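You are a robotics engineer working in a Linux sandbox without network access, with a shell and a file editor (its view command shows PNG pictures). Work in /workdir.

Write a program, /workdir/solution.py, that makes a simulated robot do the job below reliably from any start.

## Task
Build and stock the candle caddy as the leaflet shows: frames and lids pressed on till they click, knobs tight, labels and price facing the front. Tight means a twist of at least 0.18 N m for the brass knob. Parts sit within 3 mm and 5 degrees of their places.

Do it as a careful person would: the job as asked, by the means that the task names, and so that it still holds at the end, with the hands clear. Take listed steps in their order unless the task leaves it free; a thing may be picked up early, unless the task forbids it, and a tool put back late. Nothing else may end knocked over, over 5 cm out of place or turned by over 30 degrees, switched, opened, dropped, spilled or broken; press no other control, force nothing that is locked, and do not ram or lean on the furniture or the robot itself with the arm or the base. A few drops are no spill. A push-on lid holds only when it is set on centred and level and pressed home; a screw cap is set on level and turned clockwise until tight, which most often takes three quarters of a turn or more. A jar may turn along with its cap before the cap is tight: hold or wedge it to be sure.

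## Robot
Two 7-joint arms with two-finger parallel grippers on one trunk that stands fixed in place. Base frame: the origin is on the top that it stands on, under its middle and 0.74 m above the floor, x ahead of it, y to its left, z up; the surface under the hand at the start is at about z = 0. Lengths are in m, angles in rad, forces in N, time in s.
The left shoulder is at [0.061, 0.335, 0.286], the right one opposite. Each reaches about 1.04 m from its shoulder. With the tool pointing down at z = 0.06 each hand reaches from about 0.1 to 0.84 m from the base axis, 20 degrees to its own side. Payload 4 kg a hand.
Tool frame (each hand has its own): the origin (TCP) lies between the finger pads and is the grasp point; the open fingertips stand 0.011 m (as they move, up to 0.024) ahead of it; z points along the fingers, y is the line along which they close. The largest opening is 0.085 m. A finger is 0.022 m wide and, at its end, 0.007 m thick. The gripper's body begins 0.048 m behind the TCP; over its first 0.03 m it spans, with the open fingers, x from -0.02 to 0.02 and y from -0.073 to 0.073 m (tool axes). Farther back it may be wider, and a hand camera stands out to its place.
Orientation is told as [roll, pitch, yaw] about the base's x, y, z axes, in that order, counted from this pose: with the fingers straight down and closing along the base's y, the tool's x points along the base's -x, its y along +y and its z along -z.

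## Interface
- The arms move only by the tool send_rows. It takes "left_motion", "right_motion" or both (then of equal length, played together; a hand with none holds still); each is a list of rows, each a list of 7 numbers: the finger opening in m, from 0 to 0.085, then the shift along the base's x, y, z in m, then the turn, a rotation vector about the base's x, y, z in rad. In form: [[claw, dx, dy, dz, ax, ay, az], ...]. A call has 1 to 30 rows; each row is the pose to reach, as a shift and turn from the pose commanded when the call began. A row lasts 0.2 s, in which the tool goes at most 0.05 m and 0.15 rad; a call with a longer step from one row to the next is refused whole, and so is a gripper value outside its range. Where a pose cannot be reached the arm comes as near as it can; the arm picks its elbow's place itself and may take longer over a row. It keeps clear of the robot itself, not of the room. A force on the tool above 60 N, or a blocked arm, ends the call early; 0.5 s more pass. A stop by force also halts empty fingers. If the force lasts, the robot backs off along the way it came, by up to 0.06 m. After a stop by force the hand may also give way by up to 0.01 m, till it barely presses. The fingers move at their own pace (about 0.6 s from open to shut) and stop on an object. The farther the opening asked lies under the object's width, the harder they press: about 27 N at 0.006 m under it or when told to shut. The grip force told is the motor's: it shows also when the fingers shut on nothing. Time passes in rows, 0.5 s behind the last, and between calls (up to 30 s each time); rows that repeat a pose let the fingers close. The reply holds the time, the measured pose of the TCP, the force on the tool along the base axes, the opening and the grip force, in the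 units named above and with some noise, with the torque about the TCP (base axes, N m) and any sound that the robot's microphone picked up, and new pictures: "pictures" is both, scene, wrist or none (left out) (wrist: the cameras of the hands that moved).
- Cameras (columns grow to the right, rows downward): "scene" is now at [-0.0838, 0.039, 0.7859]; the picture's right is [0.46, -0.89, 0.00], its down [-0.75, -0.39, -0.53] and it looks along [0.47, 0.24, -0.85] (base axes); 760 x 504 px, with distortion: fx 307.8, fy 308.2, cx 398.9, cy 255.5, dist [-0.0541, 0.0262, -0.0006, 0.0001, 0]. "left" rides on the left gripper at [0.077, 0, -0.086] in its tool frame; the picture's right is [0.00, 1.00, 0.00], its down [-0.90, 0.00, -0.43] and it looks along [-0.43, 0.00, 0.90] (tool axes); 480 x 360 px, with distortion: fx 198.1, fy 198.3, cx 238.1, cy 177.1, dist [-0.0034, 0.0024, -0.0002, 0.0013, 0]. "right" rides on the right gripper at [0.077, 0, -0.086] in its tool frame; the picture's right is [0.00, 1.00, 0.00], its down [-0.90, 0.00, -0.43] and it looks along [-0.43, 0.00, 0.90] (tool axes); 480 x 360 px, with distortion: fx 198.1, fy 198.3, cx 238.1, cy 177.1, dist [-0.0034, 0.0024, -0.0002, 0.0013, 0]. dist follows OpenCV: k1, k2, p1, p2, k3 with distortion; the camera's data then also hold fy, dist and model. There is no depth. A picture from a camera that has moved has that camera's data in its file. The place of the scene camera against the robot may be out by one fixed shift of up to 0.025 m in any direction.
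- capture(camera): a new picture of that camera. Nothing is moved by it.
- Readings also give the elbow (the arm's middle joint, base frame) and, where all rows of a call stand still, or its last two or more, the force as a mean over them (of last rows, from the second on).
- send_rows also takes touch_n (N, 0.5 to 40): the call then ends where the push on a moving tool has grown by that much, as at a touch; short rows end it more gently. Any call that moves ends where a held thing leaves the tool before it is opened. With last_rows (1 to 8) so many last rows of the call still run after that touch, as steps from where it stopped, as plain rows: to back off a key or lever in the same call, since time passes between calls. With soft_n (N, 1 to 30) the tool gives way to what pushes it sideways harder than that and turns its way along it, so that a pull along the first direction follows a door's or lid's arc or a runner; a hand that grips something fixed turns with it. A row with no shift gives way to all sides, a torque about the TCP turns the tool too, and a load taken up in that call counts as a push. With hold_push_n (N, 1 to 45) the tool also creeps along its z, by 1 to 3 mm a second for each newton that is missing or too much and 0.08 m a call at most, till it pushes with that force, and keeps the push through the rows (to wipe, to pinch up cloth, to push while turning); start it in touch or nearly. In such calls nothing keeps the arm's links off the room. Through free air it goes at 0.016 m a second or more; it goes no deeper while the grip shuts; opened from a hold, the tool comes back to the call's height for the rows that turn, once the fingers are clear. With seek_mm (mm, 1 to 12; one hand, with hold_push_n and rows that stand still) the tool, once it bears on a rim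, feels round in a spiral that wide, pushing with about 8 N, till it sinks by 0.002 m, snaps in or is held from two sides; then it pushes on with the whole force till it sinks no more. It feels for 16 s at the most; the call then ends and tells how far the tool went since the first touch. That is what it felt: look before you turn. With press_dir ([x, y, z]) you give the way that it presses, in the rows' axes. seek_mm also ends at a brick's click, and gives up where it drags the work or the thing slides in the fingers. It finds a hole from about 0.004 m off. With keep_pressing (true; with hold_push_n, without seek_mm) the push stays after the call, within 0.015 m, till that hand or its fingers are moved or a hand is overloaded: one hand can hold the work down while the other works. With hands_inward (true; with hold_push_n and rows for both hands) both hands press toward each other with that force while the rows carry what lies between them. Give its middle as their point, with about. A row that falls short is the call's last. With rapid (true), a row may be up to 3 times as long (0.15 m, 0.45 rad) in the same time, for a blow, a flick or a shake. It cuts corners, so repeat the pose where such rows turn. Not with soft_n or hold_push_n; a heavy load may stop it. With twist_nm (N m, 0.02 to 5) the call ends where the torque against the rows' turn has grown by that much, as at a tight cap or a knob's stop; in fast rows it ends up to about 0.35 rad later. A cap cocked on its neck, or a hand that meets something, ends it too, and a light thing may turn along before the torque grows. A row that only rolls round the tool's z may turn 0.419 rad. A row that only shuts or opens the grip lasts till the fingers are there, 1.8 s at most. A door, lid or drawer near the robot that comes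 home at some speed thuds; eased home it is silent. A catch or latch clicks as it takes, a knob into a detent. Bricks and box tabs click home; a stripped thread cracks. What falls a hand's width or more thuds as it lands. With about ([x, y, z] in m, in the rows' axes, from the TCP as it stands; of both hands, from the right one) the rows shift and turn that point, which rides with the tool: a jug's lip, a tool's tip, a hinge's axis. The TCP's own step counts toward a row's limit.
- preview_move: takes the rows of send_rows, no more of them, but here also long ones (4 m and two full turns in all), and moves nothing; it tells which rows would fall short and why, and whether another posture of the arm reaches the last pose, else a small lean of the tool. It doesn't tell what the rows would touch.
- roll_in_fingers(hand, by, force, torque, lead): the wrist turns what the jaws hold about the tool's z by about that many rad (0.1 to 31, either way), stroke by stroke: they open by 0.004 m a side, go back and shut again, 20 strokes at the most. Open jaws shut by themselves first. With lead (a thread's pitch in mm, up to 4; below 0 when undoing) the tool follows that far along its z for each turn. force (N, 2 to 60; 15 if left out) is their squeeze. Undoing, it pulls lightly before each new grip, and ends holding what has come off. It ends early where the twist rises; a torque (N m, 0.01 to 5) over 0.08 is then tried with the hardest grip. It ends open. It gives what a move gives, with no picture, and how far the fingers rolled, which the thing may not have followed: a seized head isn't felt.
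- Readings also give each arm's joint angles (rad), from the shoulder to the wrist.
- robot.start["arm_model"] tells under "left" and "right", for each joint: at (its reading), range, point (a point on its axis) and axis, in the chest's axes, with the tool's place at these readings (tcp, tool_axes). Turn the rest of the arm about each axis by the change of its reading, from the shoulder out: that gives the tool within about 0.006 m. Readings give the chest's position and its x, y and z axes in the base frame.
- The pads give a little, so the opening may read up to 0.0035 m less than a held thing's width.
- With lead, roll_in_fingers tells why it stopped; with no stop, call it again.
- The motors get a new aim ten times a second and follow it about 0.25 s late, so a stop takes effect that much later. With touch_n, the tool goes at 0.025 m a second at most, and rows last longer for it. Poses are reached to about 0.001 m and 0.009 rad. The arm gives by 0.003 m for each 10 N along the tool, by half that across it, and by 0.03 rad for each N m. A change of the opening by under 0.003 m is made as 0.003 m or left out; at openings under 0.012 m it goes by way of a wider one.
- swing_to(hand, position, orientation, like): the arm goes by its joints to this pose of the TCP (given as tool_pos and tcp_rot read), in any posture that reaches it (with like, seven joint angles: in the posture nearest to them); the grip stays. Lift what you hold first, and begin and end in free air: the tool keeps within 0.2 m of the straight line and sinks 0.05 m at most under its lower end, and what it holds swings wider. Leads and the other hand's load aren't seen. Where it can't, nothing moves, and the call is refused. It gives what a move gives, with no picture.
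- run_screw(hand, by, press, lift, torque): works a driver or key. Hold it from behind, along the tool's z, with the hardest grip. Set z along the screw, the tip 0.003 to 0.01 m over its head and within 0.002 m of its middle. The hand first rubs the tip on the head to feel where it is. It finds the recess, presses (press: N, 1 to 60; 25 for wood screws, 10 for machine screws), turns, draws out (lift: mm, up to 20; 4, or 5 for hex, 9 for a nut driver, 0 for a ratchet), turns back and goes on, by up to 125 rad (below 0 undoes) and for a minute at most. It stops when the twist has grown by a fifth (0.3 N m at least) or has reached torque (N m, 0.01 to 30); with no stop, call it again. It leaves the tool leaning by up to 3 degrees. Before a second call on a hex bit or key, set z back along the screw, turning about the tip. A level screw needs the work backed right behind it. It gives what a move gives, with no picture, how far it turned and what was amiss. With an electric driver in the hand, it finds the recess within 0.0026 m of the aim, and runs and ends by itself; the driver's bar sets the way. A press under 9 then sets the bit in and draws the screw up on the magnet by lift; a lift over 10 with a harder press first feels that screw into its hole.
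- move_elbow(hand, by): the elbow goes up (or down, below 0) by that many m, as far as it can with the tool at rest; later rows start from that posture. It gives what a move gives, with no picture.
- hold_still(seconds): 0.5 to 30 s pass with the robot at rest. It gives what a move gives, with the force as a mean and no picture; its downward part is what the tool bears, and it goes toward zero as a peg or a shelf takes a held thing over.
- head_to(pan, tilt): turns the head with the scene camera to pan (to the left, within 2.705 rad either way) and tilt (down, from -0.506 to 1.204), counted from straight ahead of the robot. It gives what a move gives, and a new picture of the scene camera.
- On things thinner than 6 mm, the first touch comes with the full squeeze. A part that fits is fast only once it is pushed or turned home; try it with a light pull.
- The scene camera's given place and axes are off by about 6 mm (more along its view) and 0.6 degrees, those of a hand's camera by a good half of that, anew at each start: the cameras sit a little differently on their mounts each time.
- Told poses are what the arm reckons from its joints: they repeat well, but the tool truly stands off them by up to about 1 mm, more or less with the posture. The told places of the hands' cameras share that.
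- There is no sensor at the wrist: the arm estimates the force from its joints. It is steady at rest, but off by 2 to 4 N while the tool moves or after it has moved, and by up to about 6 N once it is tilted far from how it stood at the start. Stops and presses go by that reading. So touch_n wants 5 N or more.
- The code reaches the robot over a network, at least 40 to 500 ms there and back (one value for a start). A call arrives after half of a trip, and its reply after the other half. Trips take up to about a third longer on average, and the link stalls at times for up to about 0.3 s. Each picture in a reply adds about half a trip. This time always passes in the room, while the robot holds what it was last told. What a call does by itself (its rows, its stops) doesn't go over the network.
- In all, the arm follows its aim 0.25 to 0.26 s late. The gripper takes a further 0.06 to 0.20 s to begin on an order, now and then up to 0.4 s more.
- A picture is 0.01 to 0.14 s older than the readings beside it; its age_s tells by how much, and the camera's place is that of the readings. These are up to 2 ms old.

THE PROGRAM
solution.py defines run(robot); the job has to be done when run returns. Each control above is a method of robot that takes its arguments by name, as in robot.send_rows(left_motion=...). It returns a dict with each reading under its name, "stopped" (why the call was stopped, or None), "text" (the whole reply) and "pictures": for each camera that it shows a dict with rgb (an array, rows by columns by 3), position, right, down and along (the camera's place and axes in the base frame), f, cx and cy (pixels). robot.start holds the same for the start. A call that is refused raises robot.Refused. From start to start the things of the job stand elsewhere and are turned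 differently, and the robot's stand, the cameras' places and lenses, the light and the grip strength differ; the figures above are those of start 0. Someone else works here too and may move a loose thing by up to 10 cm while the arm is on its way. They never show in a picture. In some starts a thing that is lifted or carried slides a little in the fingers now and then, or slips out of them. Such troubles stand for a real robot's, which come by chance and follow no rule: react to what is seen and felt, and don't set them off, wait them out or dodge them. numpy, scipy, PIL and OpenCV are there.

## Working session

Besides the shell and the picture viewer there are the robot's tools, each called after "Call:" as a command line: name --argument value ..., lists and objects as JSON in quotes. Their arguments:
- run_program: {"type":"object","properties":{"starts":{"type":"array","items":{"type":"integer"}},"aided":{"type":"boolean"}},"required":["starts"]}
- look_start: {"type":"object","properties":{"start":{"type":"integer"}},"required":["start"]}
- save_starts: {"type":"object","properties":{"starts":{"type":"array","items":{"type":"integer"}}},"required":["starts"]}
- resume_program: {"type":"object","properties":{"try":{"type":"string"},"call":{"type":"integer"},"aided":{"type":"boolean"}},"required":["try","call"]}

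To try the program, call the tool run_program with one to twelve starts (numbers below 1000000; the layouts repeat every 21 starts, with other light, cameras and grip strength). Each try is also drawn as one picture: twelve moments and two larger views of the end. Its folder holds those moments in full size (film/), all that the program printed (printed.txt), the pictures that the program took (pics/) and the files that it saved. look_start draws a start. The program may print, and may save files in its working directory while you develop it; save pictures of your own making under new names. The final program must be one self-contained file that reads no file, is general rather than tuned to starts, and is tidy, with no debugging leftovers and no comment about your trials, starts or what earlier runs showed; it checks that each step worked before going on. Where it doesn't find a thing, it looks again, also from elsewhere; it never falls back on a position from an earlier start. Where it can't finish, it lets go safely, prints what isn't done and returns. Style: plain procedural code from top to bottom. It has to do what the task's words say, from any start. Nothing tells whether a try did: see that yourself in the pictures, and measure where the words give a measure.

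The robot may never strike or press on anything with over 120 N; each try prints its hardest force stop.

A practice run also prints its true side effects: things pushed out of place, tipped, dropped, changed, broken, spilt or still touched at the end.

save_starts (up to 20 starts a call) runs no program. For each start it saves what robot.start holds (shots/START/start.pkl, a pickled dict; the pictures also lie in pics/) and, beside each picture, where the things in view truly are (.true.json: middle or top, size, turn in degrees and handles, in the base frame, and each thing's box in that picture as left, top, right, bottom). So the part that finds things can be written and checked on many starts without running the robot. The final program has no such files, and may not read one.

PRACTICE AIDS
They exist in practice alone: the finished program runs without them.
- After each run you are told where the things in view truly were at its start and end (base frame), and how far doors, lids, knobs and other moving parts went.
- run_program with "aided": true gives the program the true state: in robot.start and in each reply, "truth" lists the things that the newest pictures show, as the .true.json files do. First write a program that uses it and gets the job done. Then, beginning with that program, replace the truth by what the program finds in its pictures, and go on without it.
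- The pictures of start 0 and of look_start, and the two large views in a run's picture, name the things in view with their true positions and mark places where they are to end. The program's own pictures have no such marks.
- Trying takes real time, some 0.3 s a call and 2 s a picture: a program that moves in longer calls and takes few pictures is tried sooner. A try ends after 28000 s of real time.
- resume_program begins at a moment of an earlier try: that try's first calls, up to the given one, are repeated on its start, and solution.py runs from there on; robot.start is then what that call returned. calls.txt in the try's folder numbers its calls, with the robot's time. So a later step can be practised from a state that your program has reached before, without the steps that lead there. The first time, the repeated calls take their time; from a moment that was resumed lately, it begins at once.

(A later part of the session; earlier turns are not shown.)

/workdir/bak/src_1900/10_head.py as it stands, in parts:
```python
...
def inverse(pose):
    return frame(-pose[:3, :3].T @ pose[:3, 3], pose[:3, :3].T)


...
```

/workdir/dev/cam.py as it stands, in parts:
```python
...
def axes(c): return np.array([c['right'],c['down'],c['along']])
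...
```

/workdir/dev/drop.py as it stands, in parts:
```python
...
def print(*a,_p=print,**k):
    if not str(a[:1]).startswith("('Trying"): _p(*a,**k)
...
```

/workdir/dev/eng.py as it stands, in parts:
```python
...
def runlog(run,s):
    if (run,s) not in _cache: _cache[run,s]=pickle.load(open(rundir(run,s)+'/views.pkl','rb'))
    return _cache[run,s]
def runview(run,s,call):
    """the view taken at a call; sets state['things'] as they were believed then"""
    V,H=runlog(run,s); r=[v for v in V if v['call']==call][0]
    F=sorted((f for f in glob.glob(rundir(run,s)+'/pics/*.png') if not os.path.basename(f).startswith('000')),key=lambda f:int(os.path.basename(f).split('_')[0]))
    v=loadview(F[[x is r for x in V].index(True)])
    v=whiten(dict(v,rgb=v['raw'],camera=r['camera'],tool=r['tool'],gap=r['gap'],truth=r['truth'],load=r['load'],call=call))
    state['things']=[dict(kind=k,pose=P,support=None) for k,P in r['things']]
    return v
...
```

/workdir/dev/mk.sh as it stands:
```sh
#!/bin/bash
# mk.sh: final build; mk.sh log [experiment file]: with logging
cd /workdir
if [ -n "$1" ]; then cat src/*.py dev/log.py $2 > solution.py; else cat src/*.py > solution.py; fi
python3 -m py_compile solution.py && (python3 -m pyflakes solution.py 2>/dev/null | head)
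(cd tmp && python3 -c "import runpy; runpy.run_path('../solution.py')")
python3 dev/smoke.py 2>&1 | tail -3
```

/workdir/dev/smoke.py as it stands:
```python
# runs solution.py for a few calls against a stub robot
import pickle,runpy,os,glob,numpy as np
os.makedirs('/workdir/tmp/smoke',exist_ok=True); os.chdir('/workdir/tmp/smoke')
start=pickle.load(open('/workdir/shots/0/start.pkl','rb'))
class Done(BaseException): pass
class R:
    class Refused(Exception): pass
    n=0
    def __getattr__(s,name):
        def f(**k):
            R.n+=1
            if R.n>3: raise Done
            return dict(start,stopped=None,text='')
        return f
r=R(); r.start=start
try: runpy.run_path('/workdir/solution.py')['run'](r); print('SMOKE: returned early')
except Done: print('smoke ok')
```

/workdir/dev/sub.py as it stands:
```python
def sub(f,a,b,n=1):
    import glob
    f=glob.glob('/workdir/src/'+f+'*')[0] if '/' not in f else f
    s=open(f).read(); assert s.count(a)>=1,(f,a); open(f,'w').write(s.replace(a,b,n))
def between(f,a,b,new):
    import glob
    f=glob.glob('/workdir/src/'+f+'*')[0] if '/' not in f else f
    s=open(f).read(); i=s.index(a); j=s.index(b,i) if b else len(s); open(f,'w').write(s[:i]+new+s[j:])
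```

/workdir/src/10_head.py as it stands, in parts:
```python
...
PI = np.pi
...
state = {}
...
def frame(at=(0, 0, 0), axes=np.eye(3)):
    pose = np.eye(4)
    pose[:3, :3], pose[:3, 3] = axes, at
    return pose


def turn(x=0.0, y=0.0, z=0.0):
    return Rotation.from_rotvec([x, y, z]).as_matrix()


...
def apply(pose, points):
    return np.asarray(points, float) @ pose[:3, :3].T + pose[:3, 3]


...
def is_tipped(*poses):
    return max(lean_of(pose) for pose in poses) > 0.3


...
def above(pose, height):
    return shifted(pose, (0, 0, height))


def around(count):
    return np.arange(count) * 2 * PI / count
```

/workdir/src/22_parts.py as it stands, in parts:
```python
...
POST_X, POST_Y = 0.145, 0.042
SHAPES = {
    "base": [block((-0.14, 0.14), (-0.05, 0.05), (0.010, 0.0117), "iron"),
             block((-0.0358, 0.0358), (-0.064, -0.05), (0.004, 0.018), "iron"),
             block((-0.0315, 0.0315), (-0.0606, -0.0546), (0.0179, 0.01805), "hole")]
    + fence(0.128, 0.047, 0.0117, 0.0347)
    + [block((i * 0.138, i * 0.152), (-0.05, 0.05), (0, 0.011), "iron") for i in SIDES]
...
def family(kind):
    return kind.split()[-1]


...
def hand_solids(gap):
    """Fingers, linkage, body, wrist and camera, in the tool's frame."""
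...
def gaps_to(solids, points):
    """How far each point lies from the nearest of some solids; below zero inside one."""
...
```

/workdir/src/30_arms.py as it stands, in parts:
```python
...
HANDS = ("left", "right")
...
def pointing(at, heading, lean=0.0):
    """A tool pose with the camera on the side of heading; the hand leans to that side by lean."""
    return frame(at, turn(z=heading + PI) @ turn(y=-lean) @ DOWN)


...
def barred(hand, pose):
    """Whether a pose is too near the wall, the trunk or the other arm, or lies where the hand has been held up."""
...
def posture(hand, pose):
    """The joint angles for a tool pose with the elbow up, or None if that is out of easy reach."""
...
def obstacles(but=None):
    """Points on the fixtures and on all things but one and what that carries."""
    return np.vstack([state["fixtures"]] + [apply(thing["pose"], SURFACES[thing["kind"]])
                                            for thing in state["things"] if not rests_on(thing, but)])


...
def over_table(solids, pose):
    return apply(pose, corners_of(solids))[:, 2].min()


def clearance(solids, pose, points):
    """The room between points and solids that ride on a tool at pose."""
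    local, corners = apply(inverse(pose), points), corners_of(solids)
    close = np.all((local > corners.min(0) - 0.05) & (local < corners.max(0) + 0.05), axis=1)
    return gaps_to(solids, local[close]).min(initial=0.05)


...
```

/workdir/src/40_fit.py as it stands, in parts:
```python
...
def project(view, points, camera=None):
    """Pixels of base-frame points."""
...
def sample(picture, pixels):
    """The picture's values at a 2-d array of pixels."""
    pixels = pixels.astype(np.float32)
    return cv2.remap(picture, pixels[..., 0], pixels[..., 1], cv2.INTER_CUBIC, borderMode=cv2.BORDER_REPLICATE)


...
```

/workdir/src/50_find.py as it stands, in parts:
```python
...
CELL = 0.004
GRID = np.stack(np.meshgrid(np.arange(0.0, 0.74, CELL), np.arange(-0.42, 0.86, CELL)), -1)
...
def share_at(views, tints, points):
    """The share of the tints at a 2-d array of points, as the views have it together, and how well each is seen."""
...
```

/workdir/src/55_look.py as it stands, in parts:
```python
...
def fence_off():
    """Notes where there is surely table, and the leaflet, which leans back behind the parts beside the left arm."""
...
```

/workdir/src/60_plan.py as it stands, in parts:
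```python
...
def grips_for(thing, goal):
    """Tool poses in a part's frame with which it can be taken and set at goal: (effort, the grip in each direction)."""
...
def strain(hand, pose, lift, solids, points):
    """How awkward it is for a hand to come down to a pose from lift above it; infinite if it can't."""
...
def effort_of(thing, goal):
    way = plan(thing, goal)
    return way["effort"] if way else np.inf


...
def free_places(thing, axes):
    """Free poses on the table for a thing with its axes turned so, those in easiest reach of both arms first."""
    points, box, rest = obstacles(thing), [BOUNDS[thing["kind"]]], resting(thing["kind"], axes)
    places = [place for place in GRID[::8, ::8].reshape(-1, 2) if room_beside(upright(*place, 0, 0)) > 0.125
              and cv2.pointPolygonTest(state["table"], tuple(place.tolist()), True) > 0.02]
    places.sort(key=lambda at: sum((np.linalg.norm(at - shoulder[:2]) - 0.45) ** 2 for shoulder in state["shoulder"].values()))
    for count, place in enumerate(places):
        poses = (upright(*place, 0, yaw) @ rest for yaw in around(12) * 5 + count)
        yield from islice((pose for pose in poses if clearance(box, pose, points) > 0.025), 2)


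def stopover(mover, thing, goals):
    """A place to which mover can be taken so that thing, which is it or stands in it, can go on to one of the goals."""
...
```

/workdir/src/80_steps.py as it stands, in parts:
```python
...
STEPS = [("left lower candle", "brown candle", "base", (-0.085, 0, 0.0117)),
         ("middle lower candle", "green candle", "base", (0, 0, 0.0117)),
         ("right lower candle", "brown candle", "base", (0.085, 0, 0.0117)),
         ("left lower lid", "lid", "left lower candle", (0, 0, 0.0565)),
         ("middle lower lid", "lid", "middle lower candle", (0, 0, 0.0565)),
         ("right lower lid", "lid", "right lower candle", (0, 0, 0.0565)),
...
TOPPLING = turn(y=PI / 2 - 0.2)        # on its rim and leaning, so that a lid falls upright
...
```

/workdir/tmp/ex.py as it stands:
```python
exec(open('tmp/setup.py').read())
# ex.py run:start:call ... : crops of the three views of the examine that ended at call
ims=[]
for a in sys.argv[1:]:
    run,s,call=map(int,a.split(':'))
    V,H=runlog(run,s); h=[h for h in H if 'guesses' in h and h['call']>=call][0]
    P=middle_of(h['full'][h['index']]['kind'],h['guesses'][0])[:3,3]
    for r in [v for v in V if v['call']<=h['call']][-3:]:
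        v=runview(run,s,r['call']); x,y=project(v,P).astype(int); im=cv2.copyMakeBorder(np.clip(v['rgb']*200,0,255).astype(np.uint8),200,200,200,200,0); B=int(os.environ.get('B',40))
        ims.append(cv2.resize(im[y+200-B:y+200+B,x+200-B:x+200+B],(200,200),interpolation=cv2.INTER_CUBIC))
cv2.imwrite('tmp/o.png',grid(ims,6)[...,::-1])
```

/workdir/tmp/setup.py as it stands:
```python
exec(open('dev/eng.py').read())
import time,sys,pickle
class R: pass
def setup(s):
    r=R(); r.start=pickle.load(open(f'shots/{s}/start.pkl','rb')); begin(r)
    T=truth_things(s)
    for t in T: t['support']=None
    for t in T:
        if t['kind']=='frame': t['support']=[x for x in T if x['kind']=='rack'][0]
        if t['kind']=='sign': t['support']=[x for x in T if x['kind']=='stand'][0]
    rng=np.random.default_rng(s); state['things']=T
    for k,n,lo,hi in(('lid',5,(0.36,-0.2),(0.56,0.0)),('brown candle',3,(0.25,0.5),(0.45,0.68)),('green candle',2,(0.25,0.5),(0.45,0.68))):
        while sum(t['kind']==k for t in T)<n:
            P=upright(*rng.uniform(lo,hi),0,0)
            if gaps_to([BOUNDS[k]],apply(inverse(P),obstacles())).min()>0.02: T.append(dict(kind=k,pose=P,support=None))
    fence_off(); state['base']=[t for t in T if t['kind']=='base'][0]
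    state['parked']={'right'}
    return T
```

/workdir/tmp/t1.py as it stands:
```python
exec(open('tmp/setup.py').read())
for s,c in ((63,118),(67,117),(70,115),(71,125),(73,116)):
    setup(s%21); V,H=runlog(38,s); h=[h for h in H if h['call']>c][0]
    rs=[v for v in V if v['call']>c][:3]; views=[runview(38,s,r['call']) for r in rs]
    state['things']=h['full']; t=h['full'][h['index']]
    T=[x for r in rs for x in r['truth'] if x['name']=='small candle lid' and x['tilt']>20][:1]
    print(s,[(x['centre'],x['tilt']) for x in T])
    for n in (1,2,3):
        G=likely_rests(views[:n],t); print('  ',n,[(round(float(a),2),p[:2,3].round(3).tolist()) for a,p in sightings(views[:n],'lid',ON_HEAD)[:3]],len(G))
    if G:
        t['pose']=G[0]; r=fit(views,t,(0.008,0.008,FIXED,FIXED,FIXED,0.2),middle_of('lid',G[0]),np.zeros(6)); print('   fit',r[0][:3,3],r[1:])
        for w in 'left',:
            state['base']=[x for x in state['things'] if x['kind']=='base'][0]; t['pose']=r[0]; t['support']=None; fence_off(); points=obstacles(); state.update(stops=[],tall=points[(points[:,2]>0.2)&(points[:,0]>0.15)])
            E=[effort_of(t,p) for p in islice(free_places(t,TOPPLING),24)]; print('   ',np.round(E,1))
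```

```bash
cd /workdir; cat > tmp/t2.py <<'E'
exec(open('tmp/setup.py').read())
for s,c,P in ((67,117,(0.503, 0.125)),(70,115,(0.482, 0.182)),(71,125,(0.434, 0.277))):
    setup(s%21); V,H=runlog(38,s)
    rs=[v for v in V if v['call']>c][:3]; views=[runview(38,s,r['call']) for r in rs]
    r,a=np.meshgrid(np.arange(0.014,0.031,0.002),around(24))
    pts=np.dstack([P[0]+r*np.cos(a),P[1]+r*np.sin(a),0*r+0.0085])
    for v in views[:2]:
        rgb=cv2.GaussianBlur(v['rgb'],(0,0),0.6)+0.02; c3=sample(rgb,project(v,pts)).mean(0)
        print(s,'L',np.log(c3.mean(1)).round(2),'rg',np.log(c3[:,0]/c3[:,1]).round(2),'gb',np.log(c3[:,1]/c3[:,2]).round(2))
        print({t:share_at([v],(t,),pts)[0].mean(0).round(2).tolist() for t in ('oak','wax','brown','floor')})
E
python3 tmp/t2.py | sed 's/0000[0-9]*//g; s/9999[0-9]*//g' | cut -c1-330
```

```text
67 L [-0.04 -0.09 -0.19 -0.32 -0.44 -0.49 -0.45 -0.38 -0.33] rg [0.02 0.03 0.05 0.08 0.1  0.1  0.07 0.04 0.02] gb [0.05 0.06 0.08 0.12 0.15 0.14 0.09 0.05 0.03]
{'oak': [0.0, 0.0, 0.0, 0.0, 0.00, 0.01, 0.01, 0.0, 0.0], 'wax': [0.0, 0.00, 0.23, 0.55, 0.75, 0.77, 0.27, 0.01, 0.0], 'brown': [0.0, 0.0, 0.0, 0.00, 0.01, 0.03, 0.05, 0.07, 0.01], 'floor': [0.18, 0.37, 0.4, 0.28, 0.18, 0.11, 0.38, 0.20, 0.05]}
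67 L [-0.12 -0.17 -0.25 -0.35 -0.45 -0.48 -0.45 -0.4  -0.36] rg [0.03 0.04 0.06 0.08 0.1  0.1  0.07 0.05 0.03] gb [0.05 0.07 0.09 0.12 0.14 0.13 0.1  0.06 0.04]
{'oak': [0.0, -0.0, -0.0, 0.05, 0.12, 0.09, 0.01, 0.0, 0.0], 'wax': [0.0, 0.11, 0.37, 0.38, 0.28, 0.31, 0.31, 0.07, -0.00], 'brown': [0.0, 0.0, 0.0, 0.09, 0.2, 0.2, 0.1, 0.07, 0.05], 'floor': [0.34, 0.40, 0.34, 0.28, 0.27, 0.28, 0.34, 0.28, 0.11]}
70 L [-0.05 -0.15 -0.23 -0.29 -0.42 -0.55 -0.43 -0.24 -0.17] rg [0.02 0.03 0.05 0.07 0.1  0.11 0.07 0.02 0.01] gb [ 0.05  0.06  0.09  0.12  0.15  0.15  0.08  0.02 -0.  ]
{'oak': [0.0, -0.0, 0.01, 0.07, 0.1, 0.05, 0.00, -0.0, -0.0], 'wax': [0.05, 0.28, 0.34, 0.36, 0.43, 0.43, 0.11, 0.00, -0.0], 'brown': [0.0, 0.0, 0.05, 0.11, 0.18, 0.25, 0.17, 0.0, -0.0], 'floor': [0.20, 0.15, 0.17, 0.15, 0.11, 0.2, 0.28, 0.09, 0.02]}
70 L [ 0.07  0.06 -0.1  -0.37 -0.52 -0.45 -0.28 -0.2  -0.15] rg [ 0.01  0.01  0.03  0.1   0.15  0.11  0.04  0.01 -0.  ] gb [ 0.03  0.04  0.07  0.16  0.23  0.16  0.05  0.01 -0.  ]
{'oak': [0.0, 0.0, -0.0, 0.02, 0.33, 0.07, 0.0, -0.0, 0.0], 'wax': [0.0, -0.00, 0.1, 0.75, 0.51, 0.70, 0.14, -0.00, 0.0], 'brown': [0.0, 0.0, 0.0, 0.01, 0.14, 0.05, 0.00, 0.0, 0.0], 'floor': [0.05, 0.07, 0.38, 0.18, -0.00, 0.14, 0.28, 0.03, 0.01]}
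71 L [-0.05 -0.14 -0.24 -0.34 -0.47 -0.6  -0.57 -0.43 -0.36] rg [0.01 0.02 0.05 0.08 0.11 0.12 0.08 0.03 0.  ] gb [0.04 0.06 0.09 0.13 0.18 0.19 0.11 0.04 0.01]
{'oak': [0.0, -0.0, 0.01, 0.11, 0.20, 0.15, 0.02, -0.0, 0.0], 'wax': [-0.00, 0.12, 0.34, 0.33, 0.46, 0.5, 0.2, 0.05, -0.00], 'brown': [0.0, 0.0, 0.03, 0.10, 0.11, 0.18, 0.20, 0.05, 0.01], 'floor': [0.15, 0.23, 0.14, 0.20, 0.15, 0.10, 0.21, 0.15, 0.03]}
71 L [ 0.04 -0.02 -0.17 -0.37 -0.53 -0.51 -0.35 -0.27 -0.25] rg [ 0.01  0.01  0.04  0.09  0.14  0.11  0.04  0.01 -0.  ] gb [ 0.03  0.04  0.07  0.15  0.21  0.15  0.05  0.   -0.01]
{'oak': [0.0, -0.0, 0.00, 0.01, 0.2, 0.07, -0.0, 0.0, 0.0], 'wax': [-0.0, -0.0, 0.23, 0.61, 0.63, 0.62, 0.07, -0.00, 0.0], 'brown': [0.0, -0.0, 0.02, 0.05, 0.12, 0.09, 0.00, 0.0, 0.0], 'floor': [0.05, 0.18, 0.25, 0.18, 0.00, 0.07, 0.23, 0.03, 0.00]}
```

```bash
cd /workdir; cat > tmp/e1.py <<'E'
exec(open('dev/sub.py').read())
between('50','    share, weights = share_at(views, tints, np.dstack([GRID','    pattern = ','''    size = int((radius + 0.02) / CELL)
    x, y = np.meshgrid(*[CELL * np.arange(-size, size + 1)] * 2)
    beyond = gaps_to(SHAPES[kind], apply(inverse(rest), np.dstack([x, y, 0 * x + height])).reshape(-1, 3))
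    inside, band = np.clip(0.3 - beyond / CELL, 0, 1), (beyond > 0.004) & (beyond < 0.016)
    if kind == "lid" and axes[2, 2] < -0.5:            # only a pale ring shows round its white plug
        out, tints = np.hypot(x, y).ravel(), ("oak", "wax", "brown")
        inside, band = np.exp(-((out - 0.022) / 0.002) ** 2), band * 0.25 + (out < 0.014)
    share, weights = share_at(views, tints, np.dstack([GRID, np.full(GRID.shape[:2], height)]))
''')
E
python3 tmp/e1.py; python3 tmp/t1.py
```

```text
63 []
   1 [(0.56, [0.464, 0.052]), (0.18, [0.624, -0.092])] 1
   2 [(0.63, [0.464, 0.052]), (0.19, [0.656, -0.1]), (0.18, [0.656, -0.064])] 1
   3 [(0.59, [0.464, 0.052]), (0.25, [0.656, -0.22])] 1
   fit [0.4657 0.0516 0.017 ] (np.float64(0.7714285714285715), np.int64(54))
    [inf 3.4 5.1 3.  inf inf 4.1 3.4 4.6 inf inf inf 4.1 2.8 3.2 inf inf 3.3 inf inf inf inf inf 5.1]
67 [([0.503, 0.125, 0.01], 176)]
   1 [(0.53, [0.5, 0.124]), (0.18, [0.612, -0.056]), (0.16, [0.612, 0.068])] 1
   2 [(0.48, [0.504, 0.124]), (0.16, [0.612, 0.068]), (0.15, [0.612, 0.112])] 1
   3 [(0.5, [0.504, 0.128])] 1
   fit [0.5044 0.1268 0.017 ] (np.float64(0.7735849056603774), np.int64(41))
    [inf inf 3.6 inf inf 3.8 inf 5.  3.2 inf inf 4.4 3.  inf inf 2.9 inf inf 5.4 3.2 5.2 3.2 inf inf]
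70 [([0.482, 0.182, 0.009], 180)]
   1 [(0.69, [0.48, 0.184]), (0.17, [0.508, 0.152]), (0.15, [0.472, 0.144])] 1
   2 [(0.68, [0.48, 0.184])] 1
   3 [(0.66, [0.48, 0.184]), (0.2, [0.652, -0.156]), (0.18, [0.656, -0.192])] 1
   fit [0.4816 0.1821 0.017 ] (np.float64(0.8133333333333334), np.int64(61))
    [inf inf 3.5 5.7 5.7 inf inf inf 3.8 3.3 inf inf inf inf inf inf 3.8 inf inf inf inf inf 6.2 5.8]
71 [([0.434, 0.277, 0.009], 180)]
   1 [(0.52, [0.436, 0.276]), (0.25, [0.656, -0.044]), (0.22, [0.656, -0.016])] 2
   2 [(0.68, [0.436, 0.276]), (0.25, [0.656, -0.044]), (0.22, [0.656, -0.016])] 2
   3 [(0.63, [0.436, 0.276]), (0.15, [0.656, -0.044])] 1
   fit [0.4344 0.2767 0.017 ] (np.float64(0.734375), np.int64(47))
    [inf inf 4.4 inf inf inf 4.4 5.  4.3 4.4 inf inf inf inf inf inf inf inf inf 5.1 inf inf inf 5.1]
73 [([0.439, -0.013, 0.018], 151)]
   1 [(0.22, [0.532, 0.288]), (0.21, [0.564, 0.308]), (0.19, [0.528, 0.312])] 0
   2 [(0.18, [0.564, 0.332]), (0.18, [0.632, -0.12]), (0.17, [0.624, -0.144])] 0
   3 [(0.19, [0.624, -0.176]), (0.18, [0.564, 0.332]), (0.16, [0.528, 0.332])] 0
```

```bash
cd /workdir; cat > tmp/t3.py <<'E'
exec(open('tmp/setup.py').read())
s=72; setup(s%21); V,H=runlog(38,s); h=[h for h in H if 'guesses' in h and h['call']>=237][0]
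state['things']=h['full']; t=h['full'][h['index']]; t['pose']=h['result']; t['support']=None
state['base']=[x for x in state['things'] if x['kind']=='base'][0]; fence_off(); points=obstacles(); state.update(stops=[],tall=points[(points[:,2]>0.2)&(points[:,0]>0.15)])
holder,place=t['holder']; t0=time.time()
goals=[holder['pose']@place,holder['pose']@place@frame(axes=turn(z=PI)),state['base']['pose']@frame((POST_X,0,0.012))]
print([effort_of(t,g) for g in goals],time.time()-t0)
try: print(stopover(t,t,goals),time.time()-t0)
except Mishap as m: print(m,time.time()-t0)
for z in (0.05,0.1,0.14,0.17,0.2):
    print(z,[round(clearance(hand_solids(0.032),t['pose']@g,obstacles(t)),4) for g in [spin@pointing((0,0,z),0,l)@frame((0,0,-0.023)) for spin in (np.eye(4),frame(axes=turn(z=PI))) for l in (-1.57,1.57)]])
print([(x['kind'],x['pose'][:2,3].round(3).tolist()) for x in state['things']]); print(t['pose'])
E
python3 tmp/t3.py; B=80 python3 tmp/ex.py 38:72:237
```

```text
[inf, inf, inf] 0.20046353340148926
no hand can bring the frame to its place 1.7959678173065186
0.05 [np.float64(0.0114), np.float64(0.0147), np.float64(0.0147), np.float64(0.0114)]
0.1 [np.float64(0.0034), np.float64(0.0104), np.float64(0.0104), np.float64(0.0034)]
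0.14 [np.float64(-0.0036), np.float64(0.0019), np.float64(0.0019), np.float64(-0.0036)]
0.17 [np.float64(0.0125), np.float64(0.0151), np.float64(0.0151), np.float64(0.0125)]
0.2 [np.float64(0.0287), np.float64(0.0335), np.float64(0.0335), np.float64(0.0287)]
[('base', [0.364, 0.22]), ('tier', [0.508, 0.236]), ('bar', [0.172, 0.204]), ('rack', [0.228, -0.148]), ('lid', [0.424, -0.22]), ('lid', [0.52, -0.108]), ('lid', [0.508, -0.004]), ('lid', [0.386, -0.086]), ('lid', [0.363, 0.219]), ('stand', [0.496, 0.584]), ('knob', [0.532, 0.428]), ('knob', [0.484, 0.44]), ('green candle', [0.363, 0.219]), ('green candle', [0.248, 0.444]), ('brown candle', [0.24, 0.54]), ('brown candle', [0.375, 0.44]), ('brown candle', [0.404, 0.644]), ('frame', [0.317, -0.047]), ('frame', [0.389, 0.363]), ('sign', [0.496, 0.584])]
[[-0.      0.9912  0.1327  0.3174]
 [ 0.      0.1327 -0.9912 -0.0472]
 [-1.      0.     -0.      0.006 ]
 [ 0.      0.      0.      1.    ]]
```

View /workdir/tmp/o.png

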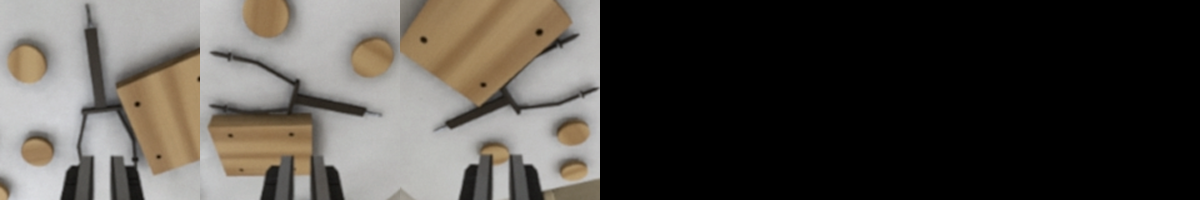

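```bash
cd /workdir; cat >> tmp/t3.py <<'E'
print(state['things'][-3] is t, h['index'])
for e,grips in grips_for(t,t['pose']):
    for g in grips:
        P=t['pose']@g
        if P[2,2]<-0.98: print(round(e,2),P[:3,3].round(3),[(posture(hd,P) is not None,posture(hd,above(P,0.085)) is not None,barred(hd,P)) for hd in HANDS],round(over_table(hand_solids(0.032),P),4),round(P[2,1],2),[strain(hd,P,0.085,hand_solids(0.032),obstacles(t)) for hd in HANDS])
print(len(list(free_places(t,t['pose'][:3,:3]))))
E
python3 tmp/t3.py | tail -16 | sed 's/np.False_/F/g; s/np.True_/T/g; s/np.float64//g'
```

```text
 [-1.      0.     -0.      0.006 ]
 [ 0.      0.      0.      1.    ]]
True 17
0.01 [ 0.336 -0.185  0.025] [(True, True, False), (True, True, False)] 0.0021 -0.0 [(inf), (inf)]
0.01 [ 0.336 -0.187  0.025] [(True, True, False), (False, True, False)] 0.0021 -0.0 [(inf), inf]
0.01 [ 0.336 -0.187  0.025] [(True, True, False), (False, True, False)] 0.0021 0.0 [(inf), inf]
0.01 [ 0.336 -0.185  0.025] [(True, True, False), (True, True, False)] 0.0021 0.0 [(inf), (inf)]
1.01 [ 0.34  -0.214  0.025] [(True, True, False), (True, True, False)] 0.0021 -0.0 [(0.0), (0.0)]
1.01 [ 0.34  -0.217  0.025] [(True, True, False), (False, True, False)] 0.0021 -0.0 [(0.0), inf]
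1.01 [ 0.34  -0.217  0.025] [(True, True, False), (False, True, False)] 0.0021 0.0 [(1.0502825266588882), inf]
1.01 [ 0.34  -0.214  0.025] [(True, True, False), (True, True, False)] 0.0021 0.0 [(0.9314190430308305), (0.0)]
2.01 [ 0.344 -0.244  0.025] [(True, True, False), (True, True, False)] 0.0021 -0.0 [(0.0), (0.0)]
2.01 [ 0.344 -0.247  0.025] [(True, True, False), (False, True, False)] 0.0021 -0.0 [(0.0), inf]
2.01 [ 0.344 -0.247  0.025] [(True, True, False), (False, True, False)] 0.0021 0.0 [(1.0732873434623453), inf]
2.01 [ 0.344 -0.244  0.025] [(True, True, False), (True, True, False)] 0.0021 0.0 [(0.9734225229195275), (0.0)]
0
```

```bash
cd /workdir; cat > tmp/e1.py <<'E'
exec(open('dev/sub.py').read())
sub('60','''        yield from islice((pose for pose in poses if clearance(box, pose, points) > 0.025), 2)''','''        yield from islice((pose for pose in poses if clearance(box, pose, points) > margin), 2)''')
sub('60','''    places = [place for place in GRID[::8''','''    margin = 0.01 if is_tipped(rest) else 0.025
    places = [place for place in GRID[::8''')
E
python3 tmp/e1.py; python3 tmp/t3.py | sed -n '1,5p;$p' | cut -c1-150
```

```text
[inf, inf, inf] 0.18190336227416992
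no hand can bring the frame to its place 1.846449851989746
0.05 [np.float64(0.0114), np.float64(0.0147), np.float64(0.0147), np.float64(0.0114)]
0.1 [np.float64(0.0034), np.float64(0.0104), np.float64(0.0104), np.float64(0.0034)]
0.14 [np.float64(-0.0036), np.float64(0.0019), np.float64(0.0019), np.float64(-0.0036)]
0
```

```bash
cd /workdir; cat > tmp/e1.py <<'E'
exec(open('dev/sub.py').read())
sub('60','> margin), 2)','> 0.025), 2)')
sub('60','''    margin = 0.01 if is_tipped(rest) else 0.025
''','')
E
python3 tmp/e1.py; cat > tmp/_d.py <<'E'
SEED=1; LIFT=0.85
WANT={s[0]:{'candle':0.25,'lid':0.4,'frame':0.1,'tier':0.6,'bar':0.1,'knob':0.5,'sign':0.7}[family(s[1])] for s in STEPS}
E
cat dev/drop.py tmp/_d.py > tmp/_ex.py; dev/mk.sh log tmp/_ex.py
```

```text
smoke ok
```

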